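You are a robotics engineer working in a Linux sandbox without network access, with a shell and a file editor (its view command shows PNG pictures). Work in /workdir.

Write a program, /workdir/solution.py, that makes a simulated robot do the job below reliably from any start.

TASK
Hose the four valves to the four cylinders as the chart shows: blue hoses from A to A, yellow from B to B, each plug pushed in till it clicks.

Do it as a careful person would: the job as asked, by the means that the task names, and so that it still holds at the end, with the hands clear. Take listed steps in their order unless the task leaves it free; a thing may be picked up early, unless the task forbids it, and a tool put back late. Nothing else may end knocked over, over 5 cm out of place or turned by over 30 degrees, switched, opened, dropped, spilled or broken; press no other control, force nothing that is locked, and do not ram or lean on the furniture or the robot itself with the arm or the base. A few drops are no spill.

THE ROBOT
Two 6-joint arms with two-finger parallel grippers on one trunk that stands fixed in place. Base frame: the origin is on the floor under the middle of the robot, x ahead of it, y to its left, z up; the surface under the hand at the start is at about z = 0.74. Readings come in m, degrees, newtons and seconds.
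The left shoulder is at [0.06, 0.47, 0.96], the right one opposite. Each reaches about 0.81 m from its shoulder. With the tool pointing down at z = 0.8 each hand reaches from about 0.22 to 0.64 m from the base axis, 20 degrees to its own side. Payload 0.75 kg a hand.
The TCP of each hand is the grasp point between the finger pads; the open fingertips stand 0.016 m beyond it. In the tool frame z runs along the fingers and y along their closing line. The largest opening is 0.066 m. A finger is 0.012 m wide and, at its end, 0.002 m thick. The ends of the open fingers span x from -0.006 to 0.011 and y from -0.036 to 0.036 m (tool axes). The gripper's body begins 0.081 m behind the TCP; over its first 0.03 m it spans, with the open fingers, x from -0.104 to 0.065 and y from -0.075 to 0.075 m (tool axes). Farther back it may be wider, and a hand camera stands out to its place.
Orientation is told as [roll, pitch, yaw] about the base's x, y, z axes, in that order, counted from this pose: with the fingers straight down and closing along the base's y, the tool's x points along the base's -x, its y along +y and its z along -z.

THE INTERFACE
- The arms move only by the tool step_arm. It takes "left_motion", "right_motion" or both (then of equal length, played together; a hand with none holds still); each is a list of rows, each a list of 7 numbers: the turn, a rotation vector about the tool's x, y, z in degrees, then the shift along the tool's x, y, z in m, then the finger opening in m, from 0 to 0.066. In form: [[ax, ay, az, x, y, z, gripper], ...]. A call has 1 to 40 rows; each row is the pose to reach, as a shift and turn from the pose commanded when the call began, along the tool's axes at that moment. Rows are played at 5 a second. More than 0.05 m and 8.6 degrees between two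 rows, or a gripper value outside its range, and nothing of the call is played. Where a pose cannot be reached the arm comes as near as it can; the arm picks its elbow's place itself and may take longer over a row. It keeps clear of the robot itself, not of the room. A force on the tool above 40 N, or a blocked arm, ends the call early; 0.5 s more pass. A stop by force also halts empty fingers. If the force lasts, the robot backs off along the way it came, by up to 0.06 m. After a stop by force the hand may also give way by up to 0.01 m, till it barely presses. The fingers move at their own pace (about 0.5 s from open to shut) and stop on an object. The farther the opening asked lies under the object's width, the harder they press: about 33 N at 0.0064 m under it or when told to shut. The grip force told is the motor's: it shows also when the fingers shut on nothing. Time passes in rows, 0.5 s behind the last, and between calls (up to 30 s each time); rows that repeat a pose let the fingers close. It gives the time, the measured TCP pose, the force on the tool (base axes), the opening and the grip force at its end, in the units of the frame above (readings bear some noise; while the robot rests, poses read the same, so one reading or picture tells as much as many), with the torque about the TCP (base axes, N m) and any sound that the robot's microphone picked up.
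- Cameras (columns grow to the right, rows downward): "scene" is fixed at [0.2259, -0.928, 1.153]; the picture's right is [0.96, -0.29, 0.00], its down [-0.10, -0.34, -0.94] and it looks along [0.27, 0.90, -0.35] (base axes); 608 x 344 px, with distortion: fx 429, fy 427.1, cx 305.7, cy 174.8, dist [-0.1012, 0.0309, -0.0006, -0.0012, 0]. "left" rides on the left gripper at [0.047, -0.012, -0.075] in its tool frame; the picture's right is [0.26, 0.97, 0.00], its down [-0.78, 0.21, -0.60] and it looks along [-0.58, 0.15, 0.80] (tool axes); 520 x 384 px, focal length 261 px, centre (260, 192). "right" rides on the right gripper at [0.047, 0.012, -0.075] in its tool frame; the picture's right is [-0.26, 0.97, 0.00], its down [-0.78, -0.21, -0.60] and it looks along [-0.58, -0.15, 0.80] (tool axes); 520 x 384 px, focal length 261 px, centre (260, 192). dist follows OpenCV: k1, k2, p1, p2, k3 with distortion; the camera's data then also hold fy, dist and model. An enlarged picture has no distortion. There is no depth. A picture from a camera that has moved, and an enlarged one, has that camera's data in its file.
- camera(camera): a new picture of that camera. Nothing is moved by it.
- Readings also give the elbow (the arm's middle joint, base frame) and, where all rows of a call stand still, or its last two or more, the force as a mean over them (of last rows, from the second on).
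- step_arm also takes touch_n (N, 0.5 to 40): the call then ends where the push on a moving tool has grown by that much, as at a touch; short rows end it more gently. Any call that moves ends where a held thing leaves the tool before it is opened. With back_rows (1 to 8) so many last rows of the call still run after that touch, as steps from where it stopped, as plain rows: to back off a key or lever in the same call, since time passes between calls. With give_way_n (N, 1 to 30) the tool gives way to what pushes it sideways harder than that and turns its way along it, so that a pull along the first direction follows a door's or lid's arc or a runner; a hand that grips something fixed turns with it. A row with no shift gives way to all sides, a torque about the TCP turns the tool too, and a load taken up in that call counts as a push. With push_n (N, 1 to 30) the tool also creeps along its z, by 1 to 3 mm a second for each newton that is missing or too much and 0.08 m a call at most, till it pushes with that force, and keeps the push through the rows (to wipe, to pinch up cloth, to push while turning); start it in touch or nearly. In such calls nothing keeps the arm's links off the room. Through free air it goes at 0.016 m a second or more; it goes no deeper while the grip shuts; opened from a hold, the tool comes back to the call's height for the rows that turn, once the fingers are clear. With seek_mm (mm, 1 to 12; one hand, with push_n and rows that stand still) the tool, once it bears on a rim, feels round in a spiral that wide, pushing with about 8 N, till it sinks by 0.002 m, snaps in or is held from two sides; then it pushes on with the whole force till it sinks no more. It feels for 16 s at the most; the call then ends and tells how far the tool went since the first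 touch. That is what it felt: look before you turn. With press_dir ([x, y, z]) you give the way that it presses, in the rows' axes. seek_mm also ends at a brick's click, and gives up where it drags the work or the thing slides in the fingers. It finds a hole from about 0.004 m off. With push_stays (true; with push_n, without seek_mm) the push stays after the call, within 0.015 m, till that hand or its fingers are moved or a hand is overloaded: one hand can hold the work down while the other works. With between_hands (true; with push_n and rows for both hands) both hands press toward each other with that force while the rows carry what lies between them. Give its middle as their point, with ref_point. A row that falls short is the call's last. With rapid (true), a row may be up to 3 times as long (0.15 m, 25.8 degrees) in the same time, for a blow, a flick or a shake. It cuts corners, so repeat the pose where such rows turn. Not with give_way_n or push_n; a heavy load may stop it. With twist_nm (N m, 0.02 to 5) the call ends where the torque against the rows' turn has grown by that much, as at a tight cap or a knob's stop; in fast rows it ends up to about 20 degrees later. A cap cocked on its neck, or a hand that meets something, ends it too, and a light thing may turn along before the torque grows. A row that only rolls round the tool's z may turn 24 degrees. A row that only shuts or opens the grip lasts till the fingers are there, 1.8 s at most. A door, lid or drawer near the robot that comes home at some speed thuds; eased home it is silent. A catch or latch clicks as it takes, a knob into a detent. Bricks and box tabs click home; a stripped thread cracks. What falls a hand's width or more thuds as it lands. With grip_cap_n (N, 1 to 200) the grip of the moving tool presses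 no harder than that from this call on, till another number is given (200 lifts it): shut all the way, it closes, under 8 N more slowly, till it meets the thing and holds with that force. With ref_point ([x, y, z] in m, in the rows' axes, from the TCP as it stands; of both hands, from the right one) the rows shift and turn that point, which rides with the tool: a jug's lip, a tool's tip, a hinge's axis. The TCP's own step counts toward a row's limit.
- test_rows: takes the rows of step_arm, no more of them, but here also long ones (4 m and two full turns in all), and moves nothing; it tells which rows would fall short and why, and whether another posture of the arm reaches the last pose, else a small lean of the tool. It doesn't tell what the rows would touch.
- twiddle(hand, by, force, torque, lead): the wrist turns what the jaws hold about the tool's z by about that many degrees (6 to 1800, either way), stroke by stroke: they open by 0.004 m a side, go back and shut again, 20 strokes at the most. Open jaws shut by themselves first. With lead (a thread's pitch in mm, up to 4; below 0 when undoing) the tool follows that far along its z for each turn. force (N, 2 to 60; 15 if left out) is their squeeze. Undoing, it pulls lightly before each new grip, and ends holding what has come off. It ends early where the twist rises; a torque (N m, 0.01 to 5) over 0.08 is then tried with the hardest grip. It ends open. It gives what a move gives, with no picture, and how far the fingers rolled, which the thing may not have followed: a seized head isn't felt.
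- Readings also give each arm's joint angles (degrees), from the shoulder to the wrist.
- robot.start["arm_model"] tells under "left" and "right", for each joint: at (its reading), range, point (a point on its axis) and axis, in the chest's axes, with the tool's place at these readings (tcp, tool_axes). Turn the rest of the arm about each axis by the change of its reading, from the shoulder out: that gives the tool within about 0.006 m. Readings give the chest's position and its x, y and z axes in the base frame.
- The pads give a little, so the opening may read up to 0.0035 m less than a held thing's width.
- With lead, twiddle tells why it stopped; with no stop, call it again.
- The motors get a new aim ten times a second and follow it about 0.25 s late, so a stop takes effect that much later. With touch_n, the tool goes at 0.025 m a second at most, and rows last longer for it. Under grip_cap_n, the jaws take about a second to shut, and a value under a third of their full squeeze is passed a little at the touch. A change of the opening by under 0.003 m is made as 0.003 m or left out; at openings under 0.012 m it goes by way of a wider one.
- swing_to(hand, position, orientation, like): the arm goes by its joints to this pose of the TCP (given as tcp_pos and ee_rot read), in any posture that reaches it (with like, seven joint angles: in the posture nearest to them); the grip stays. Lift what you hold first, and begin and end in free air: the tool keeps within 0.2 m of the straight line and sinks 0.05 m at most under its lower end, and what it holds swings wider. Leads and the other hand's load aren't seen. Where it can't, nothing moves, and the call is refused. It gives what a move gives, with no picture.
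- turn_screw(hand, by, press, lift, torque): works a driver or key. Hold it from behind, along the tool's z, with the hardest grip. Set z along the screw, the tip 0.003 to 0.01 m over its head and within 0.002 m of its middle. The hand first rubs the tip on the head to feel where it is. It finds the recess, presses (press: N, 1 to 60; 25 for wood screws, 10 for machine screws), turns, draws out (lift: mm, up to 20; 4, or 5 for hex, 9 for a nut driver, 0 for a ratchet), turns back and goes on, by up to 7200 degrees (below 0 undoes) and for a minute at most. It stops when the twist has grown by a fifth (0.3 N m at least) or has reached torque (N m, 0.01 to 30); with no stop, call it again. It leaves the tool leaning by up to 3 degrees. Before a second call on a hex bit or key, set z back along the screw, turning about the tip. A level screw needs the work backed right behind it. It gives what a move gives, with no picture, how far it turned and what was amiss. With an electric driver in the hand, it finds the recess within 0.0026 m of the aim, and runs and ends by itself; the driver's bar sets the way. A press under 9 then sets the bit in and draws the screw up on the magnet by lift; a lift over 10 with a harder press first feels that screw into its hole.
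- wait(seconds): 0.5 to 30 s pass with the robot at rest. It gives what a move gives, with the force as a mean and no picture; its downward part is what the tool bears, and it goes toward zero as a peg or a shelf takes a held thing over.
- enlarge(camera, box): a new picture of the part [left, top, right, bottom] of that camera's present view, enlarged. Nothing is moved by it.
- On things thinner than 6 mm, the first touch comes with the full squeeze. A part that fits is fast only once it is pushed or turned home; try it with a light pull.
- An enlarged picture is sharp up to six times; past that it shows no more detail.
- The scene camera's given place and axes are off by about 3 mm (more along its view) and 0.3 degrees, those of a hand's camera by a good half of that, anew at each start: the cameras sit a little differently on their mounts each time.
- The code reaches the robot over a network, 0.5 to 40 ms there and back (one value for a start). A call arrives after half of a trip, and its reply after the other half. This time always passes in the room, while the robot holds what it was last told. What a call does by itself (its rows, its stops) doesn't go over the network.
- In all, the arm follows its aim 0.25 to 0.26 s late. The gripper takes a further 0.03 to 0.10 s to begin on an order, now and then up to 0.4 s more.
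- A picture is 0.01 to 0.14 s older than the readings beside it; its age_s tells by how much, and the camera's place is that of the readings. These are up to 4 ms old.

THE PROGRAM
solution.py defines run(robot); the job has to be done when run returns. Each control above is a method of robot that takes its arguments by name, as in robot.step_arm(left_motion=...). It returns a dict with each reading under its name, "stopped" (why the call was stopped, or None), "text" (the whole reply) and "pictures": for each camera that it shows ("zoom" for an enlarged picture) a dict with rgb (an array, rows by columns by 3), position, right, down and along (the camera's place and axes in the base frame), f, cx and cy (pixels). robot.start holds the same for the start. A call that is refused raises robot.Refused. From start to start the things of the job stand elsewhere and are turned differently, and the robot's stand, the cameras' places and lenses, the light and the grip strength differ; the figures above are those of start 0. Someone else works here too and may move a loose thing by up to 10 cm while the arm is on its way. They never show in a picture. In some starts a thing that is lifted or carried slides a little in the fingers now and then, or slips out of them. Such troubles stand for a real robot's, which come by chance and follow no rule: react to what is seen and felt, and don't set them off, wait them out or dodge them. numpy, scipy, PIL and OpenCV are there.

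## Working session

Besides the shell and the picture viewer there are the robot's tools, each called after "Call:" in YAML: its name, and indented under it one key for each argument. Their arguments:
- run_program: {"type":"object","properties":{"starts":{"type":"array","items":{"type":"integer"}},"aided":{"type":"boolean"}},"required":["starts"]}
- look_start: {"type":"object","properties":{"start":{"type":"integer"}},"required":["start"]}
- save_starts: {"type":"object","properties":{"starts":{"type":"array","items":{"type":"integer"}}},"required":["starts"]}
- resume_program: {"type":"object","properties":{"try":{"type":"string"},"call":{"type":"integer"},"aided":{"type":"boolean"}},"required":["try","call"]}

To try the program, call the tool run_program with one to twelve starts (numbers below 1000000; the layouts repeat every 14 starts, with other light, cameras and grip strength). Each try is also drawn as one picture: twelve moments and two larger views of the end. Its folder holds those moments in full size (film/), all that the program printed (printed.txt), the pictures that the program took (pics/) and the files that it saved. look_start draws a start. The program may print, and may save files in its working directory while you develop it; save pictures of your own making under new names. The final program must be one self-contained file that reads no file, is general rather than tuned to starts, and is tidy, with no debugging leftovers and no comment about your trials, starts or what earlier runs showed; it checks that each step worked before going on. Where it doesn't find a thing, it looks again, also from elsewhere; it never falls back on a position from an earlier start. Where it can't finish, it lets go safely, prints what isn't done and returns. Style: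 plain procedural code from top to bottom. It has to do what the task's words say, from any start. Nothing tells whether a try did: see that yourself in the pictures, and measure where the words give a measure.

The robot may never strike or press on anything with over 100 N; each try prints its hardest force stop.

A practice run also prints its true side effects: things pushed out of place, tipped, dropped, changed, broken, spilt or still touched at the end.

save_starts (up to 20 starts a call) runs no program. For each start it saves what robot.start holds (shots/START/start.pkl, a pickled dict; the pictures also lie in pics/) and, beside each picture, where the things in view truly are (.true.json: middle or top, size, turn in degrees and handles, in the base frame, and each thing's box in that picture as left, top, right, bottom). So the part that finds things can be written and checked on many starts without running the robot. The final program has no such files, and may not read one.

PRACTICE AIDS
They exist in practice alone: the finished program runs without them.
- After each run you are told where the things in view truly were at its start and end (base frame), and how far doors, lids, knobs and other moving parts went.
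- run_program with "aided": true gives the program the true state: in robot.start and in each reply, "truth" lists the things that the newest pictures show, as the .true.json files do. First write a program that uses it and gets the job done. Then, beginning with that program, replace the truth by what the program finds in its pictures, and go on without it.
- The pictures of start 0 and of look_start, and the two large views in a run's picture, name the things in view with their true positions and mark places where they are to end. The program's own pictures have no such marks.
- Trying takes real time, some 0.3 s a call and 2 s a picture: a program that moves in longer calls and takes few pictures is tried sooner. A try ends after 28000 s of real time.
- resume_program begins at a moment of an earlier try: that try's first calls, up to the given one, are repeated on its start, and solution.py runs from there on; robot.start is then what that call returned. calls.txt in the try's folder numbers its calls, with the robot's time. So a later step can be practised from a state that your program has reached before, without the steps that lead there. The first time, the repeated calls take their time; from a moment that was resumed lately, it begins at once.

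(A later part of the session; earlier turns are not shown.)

```bash
cd /workdir && ls && wc -l src/* && cat mk.sh && cat tail_c.py && cat tail.py && cat dev_tail.py
```

```text
D.pkl
D2.pkl
board.py
cal.py
dev.py
dev_tail.py
fitdims.py
fitq.py
fitq2.py
ld.py
lib.py
lib0.py
lib1.py
lib2.py
m.png
m_scene.png
mk.sh
mont.py
pics
plug.py
res.sh
runs
shots
sim.py
solution.py
src
src_020
src_021
src_027
st.py
start0
state1.pkl
t.py
tail.py
tail_c.py
tail_ins.py
tail_x.py
tl.py
  441 src/a_arm.py
  221 src/b_plate.py
  227 src/c_plug.py
  158 src/e_steps.py
  524 src/f_job.py
 1571 total
#!/bin/bash
# usage: mk.sh tail.py  -> solution.py ; also lib.py (no tail)
cat src/[a-w]_*.py > lib.py
cat lib.py dev_tail.py $1 > solution.py
cat >> lib.py <<'EOT'
def dbg(*a): pass
def note(*a): pass
def log(*a): pass
def extra(): pass
EOT
def run(robot):
    begin(Spy(robot)); find_plate(); D={'plate':job.plate}
    chart=on_plate(430,0,120)
    D['scene']=scene_close_up(chart,0.24)
    for hand in HANDS:
        R=slanted(-UP,level(-35*SIDE[hand]),25)
        p=aimed(hand,R,chart,0.56,(0,30)); print(hand,p.round(2),round(ease(posture(hand,p,R))))
        travel({hand:[near(hand,p,R)]}); D[hand]=close_up(hand,chart,0.22)
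        for kind,x,ys in (('cylinder',210.6,CYLINDER_Y),('valve',18.5,VALVE_Y)):
            for k,y in enumerate(ys):
                if y*SIDE[hand]>0:
                    v=viewpoints(hand,on_plate(x,y,35.8),1)
                    if not v: print('no view',kind,k); continue
                    travel({hand:v}); D[kind,k]=close_up(hand,on_plate(x,y,35.8),0.035)
        travel({hand:[parked(hand)]})
    pickle.dump(D,open('chart.pkl','wb'))
LINKS=[(('valve',v,l),('cylinder',c,l)) for v,c in enumerate((1,0,3,2)) for l in 'AB']
def run(robot):
    begin(Spy(robot)); job.scene={k:v for k,v in robot.start['pictures']['scene'].items() if k!='rgb'}
    try:
        find_plate(); job.todo=plan(LINKS); dbg('plan',job.todo)
        for k in range(8):
            save('state_%d.pkl'%job.robot.n); dbg('HOSE',k,job.todo[0])
            ok=connect(job.todo.pop(0))
            if k in (3,7) or not ok: peek(on_plate(140,0,90),0.14)
            if not ok: break
    finally:
        dump(); print('seated',len(job.seated),SETBACKS[:10],len(SETBACKS))


import pickle, time, os
np.set_printoptions(precision=4, suppress=True, linewidth=160)
LOG=[]; NOTES=[]; SETBACKS=[]
class Spy:
    def __init__(s,r,n=0): s.r=r; s.n=n; s.start=r.start; s.Refused=r.Refused
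    def __getattr__(s,name):
        def f(**k):
            s.n+=1
            return getattr(s.r,name)(**k)
        return f
def dbg(*a):
    with open('dev.log','a') as f: print(getattr(job.robot,'n',0),job.reply['time_s'],*a,file=f)
def describe(hand):
    if job.arm[hand].plug is None: return 'slant 0',np.zeros(3)
    centre, axis = job.arm[hand].plug
    slant = np.degrees(np.arctan2(axis[0], axis[2]))
    return 'slant %.0f'%slant, ((centre - held_at(slant)[0]) @ rot_y(slant) / MM).round(1)
def save(name):
    pickle.dump({k: v for k, v in vars(job).items() if k not in ('robot', 'reply', 'edges')}, open(name, 'wb'))
def restore(robot):
    import base64
    vars(job).update(pickle.loads(base64.b64decode(STATE))); job.robot=Spy(robot,STATE_N); job.reply=robot.start
    for h in HANDS:
        if not hasattr(job.arm[h],'lens'): job.arm[h].lens=SimpleNamespace(f=260.9,centre=np.array([260.,192.]),size=np.array([520,384]))
def log(kind,hand,picture,colour,c,a):
    P=SimpleNamespace(**{k:v for k,v in vars(picture).items() if k!='rgb'}); P.sum=int(picture.rgb.sum())
    LOG.append(dict(kind=kind,hand=hand,picture=P,colour=colour,c=c,a=a,pose=pose(hand),t=job.reply['time_s'],plate=job.plate,plug=job.arm[hand].plug,opening=opening(hand)))
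def peek(P,half):
    pic=job.scene; d=np.asarray(P)-pic['position']; z=d@pic['along']; u=np.array([pic['cx']+pic['f']*(d@pic['right'])/z,pic['cy']+pic['f']*(d@pic['down'])/z]); s=half*pic['f']/z
    try: job.robot.enlarge(camera='scene',box=[int(b) for b in (max(0,u[0]-s*1.77),max(0,u[1]-s),min(608,u[0]+s*1.77),min(344,u[1]+s))])
    except Exception as e: print('peek',e)
    P=SimpleNamespace(n=job.robot.n); LOG.append(dict(kind='peek',picture=P,t=job.reply['time_s']))
def peek_all(): peek(on_plate(130,0,130),0.22)
def note(kind,*a):
    r=job.reply
    NOTES.append((kind,r['time_s'],a,{h:(joints(h),r[h+'_force'],r[h+'_moment'],r[h+'_opening'],r[h+'_finger_force']) for h in HANDS},r.get('heard'),job.robot.n))
def dump(): pickle.dump(NOTES,open('notes.pkl','wb')); pickle.dump(LOG,open('log.pkl','wb'))
def extra():
    x=[l for l in job.reply['text'].split('\n') if not l.startswith(('time_s','left_','right_','chest','left joints allow','right joints allow','stops so far','heard: snap'))]
    if x: dbg('TEXT',x)

def arm_balls(hand, q):
    """Middles and radii of balls that cover a gripper, its wrist and its forearm."""
    balls = np.array([(2, 0, 0, 20), (2, 0, -45, 38), (52, -14 * SIDE[hand], -86, 24), (-82, 0, -119, 34),
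                      (-45, 0, -115, 28), (0, 0, -150, 40)] + [(0, y, -105, 34) for y in (-50, 0, 50)]) * MM
    p, R = true_pose(hand, q)
    elbow = shoulder(hand) + rot_z(-SIDE[hand] * q[0]) @ rot_y(q[1]) @ UPPER_ARM
    return (np.r_[p + balls[:, :3] @ R.T, np.linspace(p - HAND_LENGTH * R[:, 2], elbow, 7)],
            np.r_[balls[:, 3], np.full(7, 0.042)])


def arms_gap(postures):
    (a, a_radii), (b, b_radii) = (arm_balls(hand, postures[hand]) for hand in HANDS)
    return (np.linalg.norm(a[:, None] - b, axis=2) - a_radii[:, None] - b_radii).min()


def check_gap(paths,first):
    n=max(len(p) for p in paths.values()); g=1
    for k in range(first,min(first+40,n),2):
        g=min(g,arms_gap({h:(paths[h][min(k,len(paths[h])-1)] if h in paths else job.arm[h].command) for h in HANDS}))
    if g<0.035: dbg('GAP',round(g*1000))
def setback(s):
    dbg('SETBACK',s); t=str(s); SETBACKS.append((round(job.reply['time_s']),t[t.find(':')+1:][:28]))
    if len(SETBACKS)<12: peek_all()
```

```bash
cd /workdir && cat src/a_arm.py
```

```text
"""Hoses four valves to four cylinders with two arms.

Both arms are first calibrated against the plate, so that they work in one true frame. For each
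hose, one hand takes a plug off the table and lets the other plug hang, the second hand takes that
one, and each hand pushes its plug home. Lengths are in metres and angles in degrees.
"""
import functools
import itertools
from types import SimpleNamespace

import cv2
import numpy as np
from scipy.optimize import least_squares, linear_sum_assignment
from scipy.spatial.transform import Rotation

MM = 0.001
TABLE = 0.74
UP = np.array([0.0, 0.0, 1.0])
HANDS = ("left", "right")
OTHER = {"left": "right", "right": "left"}
SIDE = {"left": 1, "right": -1}

job = SimpleNamespace()


class Setback(Exception):
    """A step didn't work; the job goes on from the state that things are in."""

    def __init__(self, text, weight=1):
        super().__init__(text)
        self.weight = weight


# ---------------------------------------------------------------- geometry

def unit(v):
    v = np.asarray(v, float)
    return v / np.linalg.norm(v, axis=-1, keepdims=True)


def rot_y(angle):
    c, s = np.cos(np.radians(angle)), np.sin(np.radians(angle))
    return np.array([[c, 0, s], [0, 1, 0], [-s, 0, c]])


def rot_z(angle):
    c, s = np.cos(np.radians(angle)), np.sin(np.radians(angle))
    return np.array([[c, -s, 0], [s, c, 0], [0, 0, 1]])


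def rot(vector):
    return cv2.Rodrigues(np.radians(np.asarray(vector, float)))[0]


def turn(A, B):
    """The rotation vector that takes axes A to axes B, in A's axes."""
    return Rotation.from_matrix(A.T @ B).as_rotvec(degrees=True)


def angle_between(a, b):
    return np.degrees(np.arccos(np.clip(unit(a) @ unit(b), -1, 1)))


def level(azimuth):
    return rot_z(azimuth)[:, 0]


def azimuth_of(v):
    return np.degrees(np.arctan2(v[1], v[0]))


def wrap(angle):
    return (angle + 180) % 360 - 180


def slanted(axis, toward, slant):
    """Tool axes whose z leans from `axis` toward `toward`, with the camera on the side of `axis`."""
    toward = unit(toward - axis * (axis @ toward))
    c, s = np.cos(np.radians(slant)), np.sin(np.radians(slant))
    x, z = s * axis - c * toward, c * axis + s * toward
    return np.c_[x, np.cross(z, x), z]


# ---------------------------------------------------------------- the arms

UPPER_ARM, FOREARM, HAND_LENGTH = np.array([0.0595, 0, 0.3]), 0.3, 0.1998
JOINT_LOW = np.array([-170, -100, 25, -170, 12, -170])
JOINT_HIGH = np.array([170, 68, 172, 170, 122, 170])
JOINT_PLAY = np.array([0.22, 0.1, 0.5, 0.17, 0.17, 0.23])
JOINT_SAG = np.array([0, 2.4, 1.4, 3.8, 2.1, 0])  # degrees for a metre of lever
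JOINT_STIFFNESS = np.array([43, 220, 227, 62, 56, 10.4])  # N m for a radian
TOOL_DOWN = np.diag([-1.0, 1.0, -1.0])
WIDE_OPEN = 0.066


def shoulder(hand):
    return np.array([0.06, 0.47 * SIDE[hand], 0.96])


def heading(hand, point):
    return azimuth_of(point - shoulder(hand))


def read_pose(hand, q):
    """The tool pose that the robot reports at joint readings q."""
    s = -SIDE[hand]
    R = rot_z(s * q[0]) @ rot_y(q[1])
    p = shoulder(hand) + R @ UPPER_ARM
    R = R @ rot_y(q[2])
    p = p + R[:, 2] * FOREARM
    R = R @ rot_z(s * q[3]) @ rot_y(q[4]) @ rot_z(s * q[5])
    return p + R[:, 2] * HAND_LENGTH, R


def read_joints(hand, p, R):
    """Both wrist postures that give this reported pose; none if it is out of reach."""
    s, upper = -SIDE[hand], np.linalg.norm(UPPER_ARM)
    w = p - R[:, 2] * HAND_LENGTH - shoulder(hand)
    cosine = (w @ w - upper ** 2 - FOREARM ** 2) / (2 * upper * FOREARM)
    if abs(cosine) > 1:
        return []
    bend, crank = np.arccos(cosine), np.arctan2(UPPER_ARM[0], UPPER_ARM[2])
    lift = np.arctan2(np.hypot(w[0], w[1]), w[2]) - np.arctan2(FOREARM * np.sin(bend), upper + FOREARM * cosine)
    yaw, pitch, elbow = azimuth_of(w), np.degrees(lift - crank), np.degrees(bend + crank)
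    M = (rot_z(yaw) @ rot_y(pitch + elbow)).T @ R
    swivel, wrist, roll = azimuth_of(M[:, 2]), angle_between(M[:, 2], UP), azimuth_of([-M[2, 0], M[2, 1]])
    return [np.array([s * yaw, pitch, elbow, s * wrap(swivel + flip), sign * wrist, s * wrap(roll + flip)])
            for flip, sign in ((0, 1), (180, -1))]


def nearest(postures, q):
    return min(postures, key=lambda c: np.abs(c - q).sum())


def true_pose(hand, q, errors=None):
    """The tool's true pose; errors are six joint offsets and the shift and turn of the shoulder."""
    e = job.arm[hand].errors if errors is None else errors
    p, R = read_pose(hand, q + e[:6])
    B = rot(e[9:12])
    return shoulder(hand) + e[6:9] * MM + B @ (p - shoulder(hand)), B @ R


def posture(hand, p, R):
    """The joint readings, with the wrist bent the usual way, that put the tool truly at this pose; or None."""
    e = job.arm[hand].errors
    B = rot(e[9:12])
    found = read_joints(hand, shoulder(hand) + B.T @ (p - shoulder(hand) - e[6:9] * MM), B.T @ R)
    return found[0] - e[:6] if found else None


def reach(hand, p, R):
    q = posture(hand, p, R)
    if ease(q) < -6:
        raise Setback("a pose is out of reach")
    return q


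def near(hand, p, R):
    """An easy posture at or near a pose in free air."""
    outward = level(heading(hand, p))
    shifts = sorted(np.arange(-0.12, 0.1, 0.015), key=abs)
    return reach(hand, max((p + s * outward for s in shifts), key=lambda p: min(ease(posture(hand, p, R)), 4)), R)


def ease(q):
    """By how many degrees a posture keeps off the joints' ends, the full stretch and the wrist's dead point."""
    return -np.inf if q is None else min((q - JOINT_LOW).min(), (JOINT_HIGH - q).min())


def reported(hand):
    R = Rotation.from_euler("xyz", job.reply[hand + "_ee_rot"], degrees=True).as_matrix() @ TOOL_DOWN
    return np.array(job.reply[hand + "_tcp_pos"]), R


def joints(hand):
    q = np.delete(job.reply[hand + "_joint angles"], 2)
    return nearest(read_joints(hand, *reported(hand)) or [q], q)


def pose(hand):
    return true_pose(hand, joints(hand))


def opening(hand):
    return job.reply[hand + "_opening"]


def jacobian(hand, q):
    """The tool's shift and turn for a radian of each joint."""
    p, R = read_pose(hand, q)
    moved = [read_pose(hand, q + np.degrees(d)) for d in 1e-5 * np.eye(6)]
    return np.array([np.r_[a - p, (A @ R.T)[[2, 0, 1], [1, 2, 0]]] for a, A in moved]).T / 1e-5


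def lead(hand, q, way=0):
    """How far the command has to lead the joints against gravity, and against friction when they turn that way."""
    lever = jacobian(hand, q)[2]
    return JOINT_SAG * lever + way * (JOINT_PLAY + [0, 1.17 * abs(lever[1]), 0, 0, 0, 0])


# ---------------------------------------------------------------- motion

def order(control, **arguments):
    try:
        job.reply = getattr(job.robot, control)(**arguments)
    except job.robot.Refused as refusal:
        raise Setback(f"{control} was refused: {refusal}")
    job.sounds += job.reply.get("heard") or ""
    extra()  #DEV


def play(paths):
    """Plays lists of commanded joint angles, one list for each moving hand."""
    length = max(len(path) for path in paths.values())
    for first in range(0, length, 40):
        motions, ends = {}, {}
        for hand, path in paths.items():
            arm, path = job.arm[hand], (list(path) + [path[-1]] * length)[first:min(first + 40, length)]
            p0, R0 = read_pose(hand, arm.command)
            motions[hand + "_motion"] = [np.r_[turn(R0, R), R0.T @ (p - p0), arm.opening].tolist()
                                         for p, R in (read_pose(hand, q) for q in path)]
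            ends[hand] = path[-1]
        check_gap(paths, first)  #DEV
        order("step_arm", **motions)
        for hand in paths:
            job.arm[hand].command = ends[hand]
        note('play', ends)  #DEV
        if job.reply["stopped"] or "commanded pose" in job.reply["text"] or "short" in job.reply["text"]:
            for hand in paths:
                job.arm[hand].command, job.arm[hand].in_step = joints(hand) + lead(hand, joints(hand)), False
            raise Setback(job.reply["stopped"] or "the arm fell short")
    for hand in paths:  #DEV
        if np.abs(job.arm[hand].command - joints(hand)).max() > 15: dbg('BRANCH', hand, job.arm[hand].command, joints(hand))  #DEV


def swing(hand, q):
    """Goes to a posture by a move that also makes the commanded pose known."""
    command = q + lead(hand, q)
    p, R = read_pose(hand, command)
    angles = Rotation.from_matrix(R @ TOOL_DOWN).as_euler("xyz", degrees=True)
    order("swing_to", hand=hand, position=p.tolist(), orientation=angles.tolist(),
          like=np.insert(command, 2, 0).tolist())
    job.arm[hand].in_step = not job.reply["stopped"]
    job.arm[hand].command = command if job.arm[hand].in_step else joints(hand)


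def get_in_step(hand):
    """After a stop the commanded pose is known only roughly; in free air this makes it known again."""
    if not job.arm[hand].in_step:
        swing(hand, joints(hand))


def row_size(hand, start, end, step):
    (a, A), (b, B) = read_pose(hand, start), read_pose(hand, end)
    return max(np.linalg.norm(b - a) / step, np.linalg.norm(turn(A, B)) / 8, np.abs(end - start).max() / 12)


def rows_needed(hand, start, end, step):
    path = np.linspace(start, end, 5)
    return int(4.2 * max(row_size(hand, a, b, step) for a, b in zip(path, path[1:]))) + 1


def straight(hand, start, end, count):
    """Postures between two that keep the TCP on a straight line while the wrist's joints turn evenly."""
    path = np.linspace(start, end, count + 1)[1:]
    for q, goal in zip(path, np.linspace(read_pose(hand, start)[0], read_pose(hand, end)[0], count + 1)[1:]):
        for _ in range(3):
            J = jacobian(hand, q)[:3, :3]
            q[:3] += np.degrees(np.linalg.solve(J.T @ J + 0.003 * np.eye(3), J.T @ (goal - read_pose(hand, q)[0])))
            q[:3] = np.clip(q[:3], np.minimum(JOINT_LOW, end)[:3], np.maximum(JOINT_HIGH, end)[:3])
    return path


def travel(routes, step=0.035):
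    """Moves one or both arms through lists of postures, leg by leg in step with each other."""
    paths = {hand: [job.arm[hand].command] for hand in routes}
    for leg in range(max(len(route) for route in routes.values())):
        ends = {hand: route[min(leg, len(route) - 1)] for hand, route in routes.items()}
        ends = {hand: q + lead(hand, q) for hand, q in ends.items()}
        count = max(rows_needed(hand, paths[hand][-1], ends[hand], step) for hand in routes)
        while True:
            legs = {hand: [path[-1], *straight(hand, path[-1], ends[hand], count)] for hand, path in paths.items()}
            if all(row_size(hand, a, b, 1.3 * step) < 1 for hand in legs for a, b in zip(legs[hand], legs[hand][1:])):
                break
            count += count // 4 + 1
        for hand, path in paths.items():
            path.extend(legs[hand][1:])
            job.arm[hand].bias = np.zeros(6)
    play({hand: path[1:] + path[-1:] for hand, path in paths.items()})


def follow(hand, route, step=0.008):
    """Moves an arm closely through postures, making up for each joint's friction."""
    arm, last = job.arm[hand], joints(hand)
    path = [arm.command]
    for goal in route:
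        arm.way = np.where(np.abs(goal - last) > 0.02, np.sign(goal - last), arm.way)
        for q in np.linspace(last, goal, rows_needed(hand, last, goal, step) + 1)[1:]:
            end = q + lead(hand, q, arm.way) + arm.bias
            path.extend(np.linspace(path[-1], end, rows_needed(hand, path[-1], end, 0.03) + 1)[1:])
        last = goal
    play({hand: path[1:] + path[-1:]})


def settle(hand, p, R, along):
    """Comes to a true pose with each joint turning the way it will go on along that direction."""
    goal = reach(hand, p, R)
    run_up = goal - 0.4 * np.where(reach(hand, p - 0.005 * along, R) <= goal, 1, -1)
    follow(hand, [run_up, (run_up + goal) / 2, goal], 0.012)
    note('settle', hand, (pose(hand)[0] - p) * 1000, joints(hand) - goal)  #DEV
    job.arm[hand].bias += 0.4 * np.clip(goal - joints(hand), -1, 1)


def pressing(hand, q, point, force):
    """The command that leads the joints past a posture so far that an upward force, and no twist, bears on a point."""
    J = jacobian(hand, q)
    torques = J.T @ np.r_[force * UP, np.cross(point - true_pose(hand, q)[0], force * UP)]
    way = np.linalg.solve(J.T @ J + 1e-4 * np.eye(6), J[2]) * np.sign(force)
    return q + lead(hand, q, np.clip(way / 0.7, -1, 1)) + np.degrees(torques / JOINT_STIFFNESS)


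def press(hand, q, point, force, rows=3):
    arm = job.arm[hand]
    end = pressing(hand, q, point, force) + arm.bias
    rows = max(rows, rows_needed(hand, arm.command, end, 0.015))
    play({hand: np.linspace(arm.command, end, rows + 1)[1:]})


def glide(hand, p, R, step=0.008):
    """Goes in a straight line to a true pose."""
    start, axes = pose(hand)
    count = int(np.linalg.norm(p - start) / step) + 1
    follow(hand, [reach(hand, start + k * (p - start), axes @ rot(k * turn(axes, R)))
                  for k in np.arange(1, count + 1) / count], 1.5 * step)


def grip(hand, width):
    job.arm[hand].opening = width
    play({hand: [job.arm[hand].command] * 3})


def pause(seconds):
    order("wait", seconds=seconds)


def begin(robot):
    job.robot, job.reply, job.arm, job.views = robot, robot.start, {}, []
    job.plate, job.sounds, job.finder, job.tried = None, "", {}, []
    job.seated, job.standing = set(), set()
    for hand in HANDS:
        p, R = reported(hand)
        picture = robot.start["pictures"][hand]
        mount = R.T @ (picture["position"] - p), R.T @ view_of(picture)[1]
        job.arm[hand] = SimpleNamespace(command=joints(hand), opening=WIDE_OPEN, way=np.zeros(6), bias=np.zeros(6),
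                                        in_step=False, errors=np.zeros(18), mount=mount, lens=lens_of(picture),
                                        plug=None, seen=False)


# ---------------------------------------------------------------- pictures

def camera_pose(hand, q, errors=None):
    """A hand camera's true place and axes; the last six errors are the shift and turn of its mount."""
    e = job.arm[hand].errors if errors is None else errors
    p, R = true_pose(hand, q, e)
    place, axes = job.arm[hand].mount
    return p + R @ (place + e[12:15] * MM), R @ rot(e[15:18]) @ axes


def lens_of(shot):
    return SimpleNamespace(f=shot["f"], centre=np.array([shot["cx"], shot["cy"]]), size=np.array(shot["rgb"].shape[1::-1]))


def view_of(shot):
    return np.array(shot["position"]), np.c_[shot["right"], shot["down"], shot["along"]]


def developed(hand, shot):
    """A hand camera's picture with the true pose from which it was taken."""
    place, axes = job.arm[hand].mount
    R = view_of(shot)[1] @ axes.T
    q = nearest(read_joints(hand, shot["position"] - R @ place, R) or [joints(hand)], joints(hand))
    return SimpleNamespace(rgb=shot["rgb"], q=q, camera=camera_pose(hand, q), **vars(lens_of(shot)),
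                           n=getattr(job.robot, 'n', 0),  #DEV
                           )


def shoot(hand):
    return developed(hand, job.robot.camera(camera=hand)["pictures"][hand])


def enlarged(camera, lens, place, axes, point, radius):
    """An enlarged shot round a point, or as near to it as the camera sees."""
    x = (point - place) @ axes
    scale = lens.f / max(x[2], MM)
    half = lens.size / 2 * np.clip(2 * radius * scale / lens.size[1], 1 / 6, 1)
    middle = np.clip(x[:2] * scale + lens.centre, half, lens.size - half)
    box = np.rint(np.r_[middle - half, middle + half]).astype(int).tolist()
    return job.robot.enlarge(camera=camera, box=box)["pictures"]["zoom"]


def close_up(hand, point, radius):
    return developed(hand, enlarged(hand, job.arm[hand].lens, *camera_pose(hand, joints(hand)), point, radius))


def scene_close_up(point, radius):
    whole = job.robot.start["pictures"]["scene"]
    shot = enlarged("scene", lens_of(whole), *view_of(whole), point, radius)
    return SimpleNamespace(rgb=shot["rgb"], camera=view_of(shot), **vars(lens_of(shot)))


def project(picture, points, camera=None):
    place, axes = camera or picture.camera
    x = (points - place) @ axes
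    return x[..., :2] / np.maximum(x[..., 2:], 1e-6) * picture.f + picture.centre


def rays(picture, pixels, camera=None):
    return np.c_[(pixels - picture.centre) / picture.f, np.ones(len(pixels))] @ (camera or picture.camera)[1].T


def inside(picture, pixels, margin=0):
    return np.all((pixels > margin) & (pixels < np.array(picture.rgb.shape[1::-1]) - margin), axis=-1)


def smooth(image, sigma):
    return cv2.GaussianBlur(image.astype(np.float32), (0, 0), sigma)


def sample(image, pixels):
    u = np.clip(pixels - 0.5, -9, 9999).astype(np.float32)
    return cv2.remap(image, u[..., 0], u[..., 1], cv2.INTER_LINEAR, borderMode=cv2.BORDER_REPLICATE)


def aimed(hand, R, target, distance, pixel=(0, -60)):
    """Where the tool must be for its camera to see the target at a pixel, counted from the middle."""
    place, axes = job.arm[hand].mount
    return target - R @ (place + distance * axes @ unit([*pixel, job.arm[hand].lens.f]))


def peak_offset(before, at, after):
    return np.clip(0.5 * (before - after) / np.minimum(before - 2 * at + after, -1e-6), -1, 1)
```

```bash
cd /workdir && cat src/b_plate.py
```

```text
# ---------------------------------------------------------------- the plate

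# The plate's frame starts on the table under the middle of its near edge. Its parts are in mm.
VALVE_Y, CYLINDER_Y = (72, 24, -24, -72), (120, 40, -40, -120)
VALVE_X, CYLINDER_X = {"A": 92.5, "B": 46.5}, {"A": 166.5, "B": 244.6}
VALVE_TOP, CYLINDER_TOP = 53.0, 54.3
PLATE_LENGTH, PLATE_HALF_WIDTH = 296.4, 162.0
PLATE_MIDDLE = np.array([130, 0, 40]) * MM
SHADES = dict(table=(115, 118, 118), plate=(105, 103, 100), metal=(150, 148, 145), barrel=(150, 148, 145),
              blue=(40, 90, 145), black=(25, 25, 25), white=(200, 198, 190), orange=(215, 175, 135),
              collar=(185, 185, 183), hole=(70, 70, 70), steel=(95, 92, 88))


def plate_parts():
    """Boxes (x0, x1, y0, y1, z0, z1, shade) and upright rounds (x, y, radius, z0, z1, shade)."""
    boxes = [(0, PLATE_LENGTH, -PLATE_HALF_WIDTH, PLATE_HALF_WIDTH, 0, 6, "plate"),
             (31.4, 107, -97.2, 97.2, 6, 14.8, "metal")]
    rounds, ports = [], []
    for y in VALVE_Y:
        boxes += [(33.5, 105, y - 13.7, y + 13.7, 14.8, 35.7, "blue"),
                  (5.6, 33.5, y - 13.7, y + 13.7, 10.8, 35.7, "black"),
                  (8.3, 28.7, y - 13.3, y + 13.3, 35.7, 35.8, "white")]
        ports += [(x, y, VALVE_TOP) for x in VALVE_X.values()]
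    for y in CYLINDER_Y:
        boxes += [(x - 11.8, x + 11.8, y - 14.7, y + 14.7, 6, 35.4, "metal") for x in CYLINDER_X.values()]
        boxes += [(x - 8.2, x + 8.2, y + 18.8, y + 35.2, 6, 6.1, "white") for x in (166.6, 281.1)]
        boxes += [(178.3, 232.8, y - 11.8, y + 11.8, 11, 29.4, "barrel"),
                  (199.5, 221.8, y - 28.2, y + 28.2, 35.3, 35.8, "orange")]
        ports += [(x, y, CYLINDER_TOP) for x in CYLINDER_X.values()]
    for x, y, top in ports:
        rounds += [(x, y, 7.7, 35.5, top - 2.5, "steel"), (x, y, 8.1, top - 2.5, top, "collar"),
                   (x, y, 3.4, top, top + 0.05, "hole")]
    for s in (-1, 1):
        boxes += [(x - 9.2, x + 9.2, s * 116.1 - 9.2, s * 116.1 + 9.2, 6, 6.1, "white") for x in VALVE_X.values()]
        rounds += [(x, s * 147.8, 5.1, 6, 9.4, "black") for x in (13.6, 109.5)]
    return boxes, rounds


def plate_model():
    """The parts as arrays, with points and tangents along their upper edges."""
    boxes, rounds = plate_parts()
    edges = []
    for x0, x1, y0, y1, _, z, shade in boxes:
        corners = np.array([[x0, y0, z], [x1, y0, z], [x1, y1, z], [x0, y1, z]], float)
        for a, b in zip(corners, np.roll(corners, -1, axis=0)):
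            count = max(3, int(np.linalg.norm(b - a) / (12 if shade == "plate" else 4)))
            if shade != "barrel":
                edges += [(point, unit(b - a)) for point in np.linspace(a, b, count + 2)[1:-1]]
    for x, y, radius, _, z, shade in rounds:
        if shade != "steel":
            edges += [([x, y, z] + radius * level(a), level(a + 90)) for a in range(0, 360, 30)]
    names = [part[-1] for part in boxes + rounds] + ["table"]
    return SimpleNamespace(boxes=np.array([b[:6] for b in boxes]) * MM, rounds=np.array([r[:5] for r in rounds]) * MM,
                           names=np.array(names), shades=np.array([SHADES[name] for name in names], float),
                           points=np.array([e[0] for e in edges]) * MM, tangents=np.array([e[1] for e in edges]))


PLATE = plate_model()


def cast(origin, directions):
    """For each ray in the plate's frame: how far it gets, which part it meets, and whether on its top."""
    d = np.where(np.abs(directions) < 1e-9, 1e-9, directions)
    a, b = ((PLATE.boxes[:, k::2] - origin)[None] / d[:, None] for k in (0, 1))
    low = np.minimum(a, b)
    enter = low.max(2)
    on_box = np.where((enter <= np.maximum(a, b).min(2)) & (enter > 0), enter, np.inf)
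    box_top = low[:, :, 2] >= enter
    offset = origin[:2] - PLATE.rounds[:, :2]
    square, cross = (d[:, :2] ** 2).sum(1)[:, None], d[:, :2] @ offset.T
    gap = cross ** 2 - square * ((offset ** 2).sum(1) - PLATE.rounds[:, 2] ** 2)
    root = np.sqrt(np.maximum(gap, 0))
    a, b = ((PLATE.rounds[:, k] - origin[2]) / d[:, 2:] for k in (3, 4))
    enter = np.maximum((-cross - root) / square, np.minimum(a, b))
    leave = np.minimum((-cross + root) / square, np.maximum(a, b))
    on_round = np.where((gap > 0) & (enter <= leave) & (enter > 0), enter, np.inf)
    distance = np.c_[on_box, on_round, np.full(len(d), 1e3)]
    top = np.c_[box_top, np.minimum(a, b) >= enter, np.ones(len(d), bool)]
    ray, part = np.arange(len(d)), distance.argmin(1)
    return distance[ray, part], part, top[ray, part]


def visible_edges(picture, camera):
    """Edge points that should show, with their normals in the picture and the contrast to expect."""
    shown = np.flatnonzero(inside(picture, project(picture, PLATE.points, camera), 4))
    shown = shown[cast(camera[0], PLATE.points[shown] - camera[0])[0] > 0.995]
    points = PLATE.points[shown]
    pixels = project(picture, points, camera)
    normals = unit(project(picture, points + 1e-4 * PLATE.tangents[shown], camera) - pixels)[:, ::-1] * [1, -1]
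    contrast, grey = 0, True
    for side in (1, -1):
        _, part, top = cast(camera[0], rays(picture, pixels + 1.2 * side * normals, camera))
        contrast = contrast + side * np.log(PLATE.shades[part] * np.where(top, 1, 0.65)[:, None] + 15)
        grey = grey & np.isin(PLATE.names[part], ["metal", "barrel", "plate", "table"])
    strong = (np.linalg.norm(contrast, axis=1) > 0.5) & ~grey
    return points[strong], normals[strong], contrast[strong]


def find_edges(image, pixels, normals, contrast, search):
    """How far along each normal the expected edge lies, and how clear it is."""
    steps = np.arange(-search - 2, search + 2.01, 0.5)
    strip = sample(image, pixels[:, None] + steps[None, :, None] * normals[:, None])
    steps, size, rows = steps[2:-2], np.linalg.norm(contrast, axis=1), np.arange(len(pixels))
    change = np.log(strip[:, 4:] + 15) - np.log(strip[:, :-4] + 15)
    score = np.einsum("ijk,ik->ij", change, contrast / size[:, None])
    score -= 0.5 * np.sqrt(np.maximum((change ** 2).sum(2) - score ** 2, 0))
    peaks = (score >= np.roll(score, 1, 1)) & (score >= np.roll(score, -1, 1))
    best = (np.minimum(score, 0.45 * size[:, None]) * (1 - 0.5 * (steps / search) ** 2) * peaks).argmax(1)
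    clear = np.clip((score[rows, best] / size - 0.08) / 0.2, 0, 1)
    slope = np.einsum("ijk,ik->ij", strip[:, 4:] - strip[:, :-4], contrast)
    best = np.where(np.abs(np.arange(len(steps)) - best[:, None]) <= 2, slope, -np.inf).argmax(1)
    best = np.clip(best, 1, len(steps) - 2)
    return steps[best] + 0.5 * peak_offset(*(slope[rows, best + k] for k in (-1, 0, 1))), clear


def track_plate(picture, camera, searches=(10, 7, 5, 3, 2, 2)):
    """Refines a camera's pose in the plate's frame; also gives how many edge points fit, and their share."""
    def nudged(x):
        R = rot(np.degrees(x[3:]))
        return pivot + R @ (camera[0] - pivot) + x[:3], R @ camera[1]

    image, total = smooth(picture.rgb, 0.7), np.zeros(6)
    for search in searches:
        points, normals, contrast = visible_edges(picture, camera)
        if len(points) < 60:
            return camera, 0, 0
        pixels, pivot = project(picture, points, camera), points.mean(0)
        offsets, clear = find_edges(image, pixels, normals, contrast, search)
        goals = pixels + normals * offsets[:, None]
        stiffness = np.diag(np.repeat([search / 0.01, search / 0.08], 3) ** 2)
        for spread in (0.6, 0.6, 0.3, 0.3):
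            pixels = project(picture, points, camera)
            miss = ((goals - pixels) * normals).sum(1)
            J = np.stack([((project(picture, points, nudged(x)) - pixels) * normals).sum(1) / 1e-4
                          for x in 1e-4 * np.eye(6)], 1)
            weights = clear / (1 + (miss / (search * spread)) ** 2) ** 2
            x = np.linalg.solve(J.T @ (J * weights[:, None]) + stiffness, J.T @ (weights * miss) - stiffness @ total)
            total += x
            camera = nudged(x)
    fitting = (clear * (np.abs(miss) < 1)).sum()
    return camera, fitting, fitting / len(points)


def spot_plate(picture):
    """A rough pose of the plate, from the blue valves and the orange tags."""
    cell = 0.004
    xs, ys = np.arange(0.1, 0.9, cell), np.arange(-0.45, 0.45, cell)
    pixels = project(picture, np.stack(np.meshgrid(xs, ys, [TABLE + 0.035], indexing="ij"), -1)[:, :, 0])
    seen = inside(picture, pixels)
    flat = sample(smooth(np.log(picture.rgb + 15.0), 0.8), pixels)
    hue = flat[..., 2] - flat[..., 0]
    hue -= np.median(hue[seen]) if seen.any() else 0
    maps = dict(blue=np.clip((hue - 0.3) / 0.2, 0, 1), orange=np.clip((-hue - 0.12) / 0.1, 0, 1) * (hue > -0.7))
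    grid = np.stack(np.meshgrid(*[np.arange(-48, 49) * cell] * 2, indexing="ij"), -1)
    best = (-np.inf,)
    for yaw in range(-30, 31, 2):
        x, y = np.moveaxis(grid @ rot_z(yaw)[:2, :2] + PLATE_MIDDLE[:2], -1, 0)
        score = 0
        for name, found in maps.items():
            mask = smooth(sum((x > b[0]) & (x < b[1]) & (y > b[2]) & (y < b[3])
                              for b in PLATE.boxes[PLATE.names[:len(PLATE.boxes)] == name]), 1)
            score = score + cv2.filter2D(np.float32(found * seen), -1, mask - 0.8 * smooth(mask, 4),
                                         borderType=cv2.BORDER_CONSTANT)
        i, j = np.unravel_index(score.argmax(), score.shape)
        if score[i, j] > best[0]:
            best = score[i, j], np.array([xs[i], ys[j], TABLE]) - PLATE_MIDDLE[0] * level(yaw), rot_z(yaw)
    return best[1:]


def on_plate(x, y, z):
    return job.plate[0] + job.plate[1] @ np.array([x, y, z]) * MM


def note_plate(hand, picture, rough=False):
    """Measures the plate in a hand's picture and keeps that for the calibration; False if it doesn't show."""
    guesses = [job.plate] if job.plate else []
    if rough:
        origin, axes = spot_plate(picture)
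        pitch = VALVE_Y[0] - VALVE_Y[1]
        guesses += [(origin + axes @ [x * MM, y * MM, 0], axes)
                    for x, y in ((0, 0), (10, 0), (-10, 0), (0, 10), (0, -10), (0, pitch), (0, -pitch))]
    place, look = picture.camera
    camera, fitting, share = max((track_plate(picture, (axes.T @ (place - origin), axes.T @ look))
                                  for origin, axes in guesses), key=lambda result: result[1])
    if share < 0.6: dbg('  plate', hand, int(fitting), round(share, 2))  #DEV
    if fitting < 200 or share < 0.42:
        return False
    job.views.append((hand, picture.q, camera))
    return True


def calibrate():
    """Fits both arms' errors and the plate's pose to all views of the plate; gives the misses in mm."""
    spread = np.r_[500, 500, 1, 0.1, 0.1, 30, np.tile(np.repeat([3, 3, 2, 0.3, 1.5, 0.2], 3), 2)]
    noise = np.repeat([0.3, 0.06], 3)

    def unpack(x):
        return (x[:3] * MM + [0.3, 0, TABLE], rot(x[3:6])), dict(zip(HANDS, x[6:].reshape(2, -1)))

    def misses(x):
        (origin, axes), errors = unpack(x)
        rows = []
        for hand, q, (seen_place, seen_look) in job.views:
            place, look = camera_pose(hand, q, errors[hand])
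            R = look @ seen_look.T
            shift = place + R @ (PLATE_MIDDLE - seen_place) - origin - axes @ PLATE_MIDDLE
            rows.append(np.r_[shift / MM, np.degrees(cv2.Rodrigues(axes.T @ R)[0][:, 0])])
        return np.array(rows)

    x, weights = np.zeros(len(spread)), np.ones((len(job.views), 1))
    for _ in range(3):
        x = least_squares(lambda x: np.r_[(weights * misses(x) / noise).ravel(), x / spread], x, method="lm",
                          x_scale=np.minimum(spread, 3), ftol=1e-4).x
        weights = 1 / np.sqrt(1 + (misses(x) / noise / 3) ** 2).max(1, keepdims=True)
    job.plate, errors = unpack(x)
    for hand in HANDS:
        job.arm[hand].errors = errors[hand]
    if len(job.views) >= 14: dbg('  calibrated', np.round(x[:6], 2), np.round(np.linalg.norm(misses(x)[:, :3], axis=1), 1))  #DEV
    return np.linalg.norm(misses(x)[:, :3], axis=1)
```

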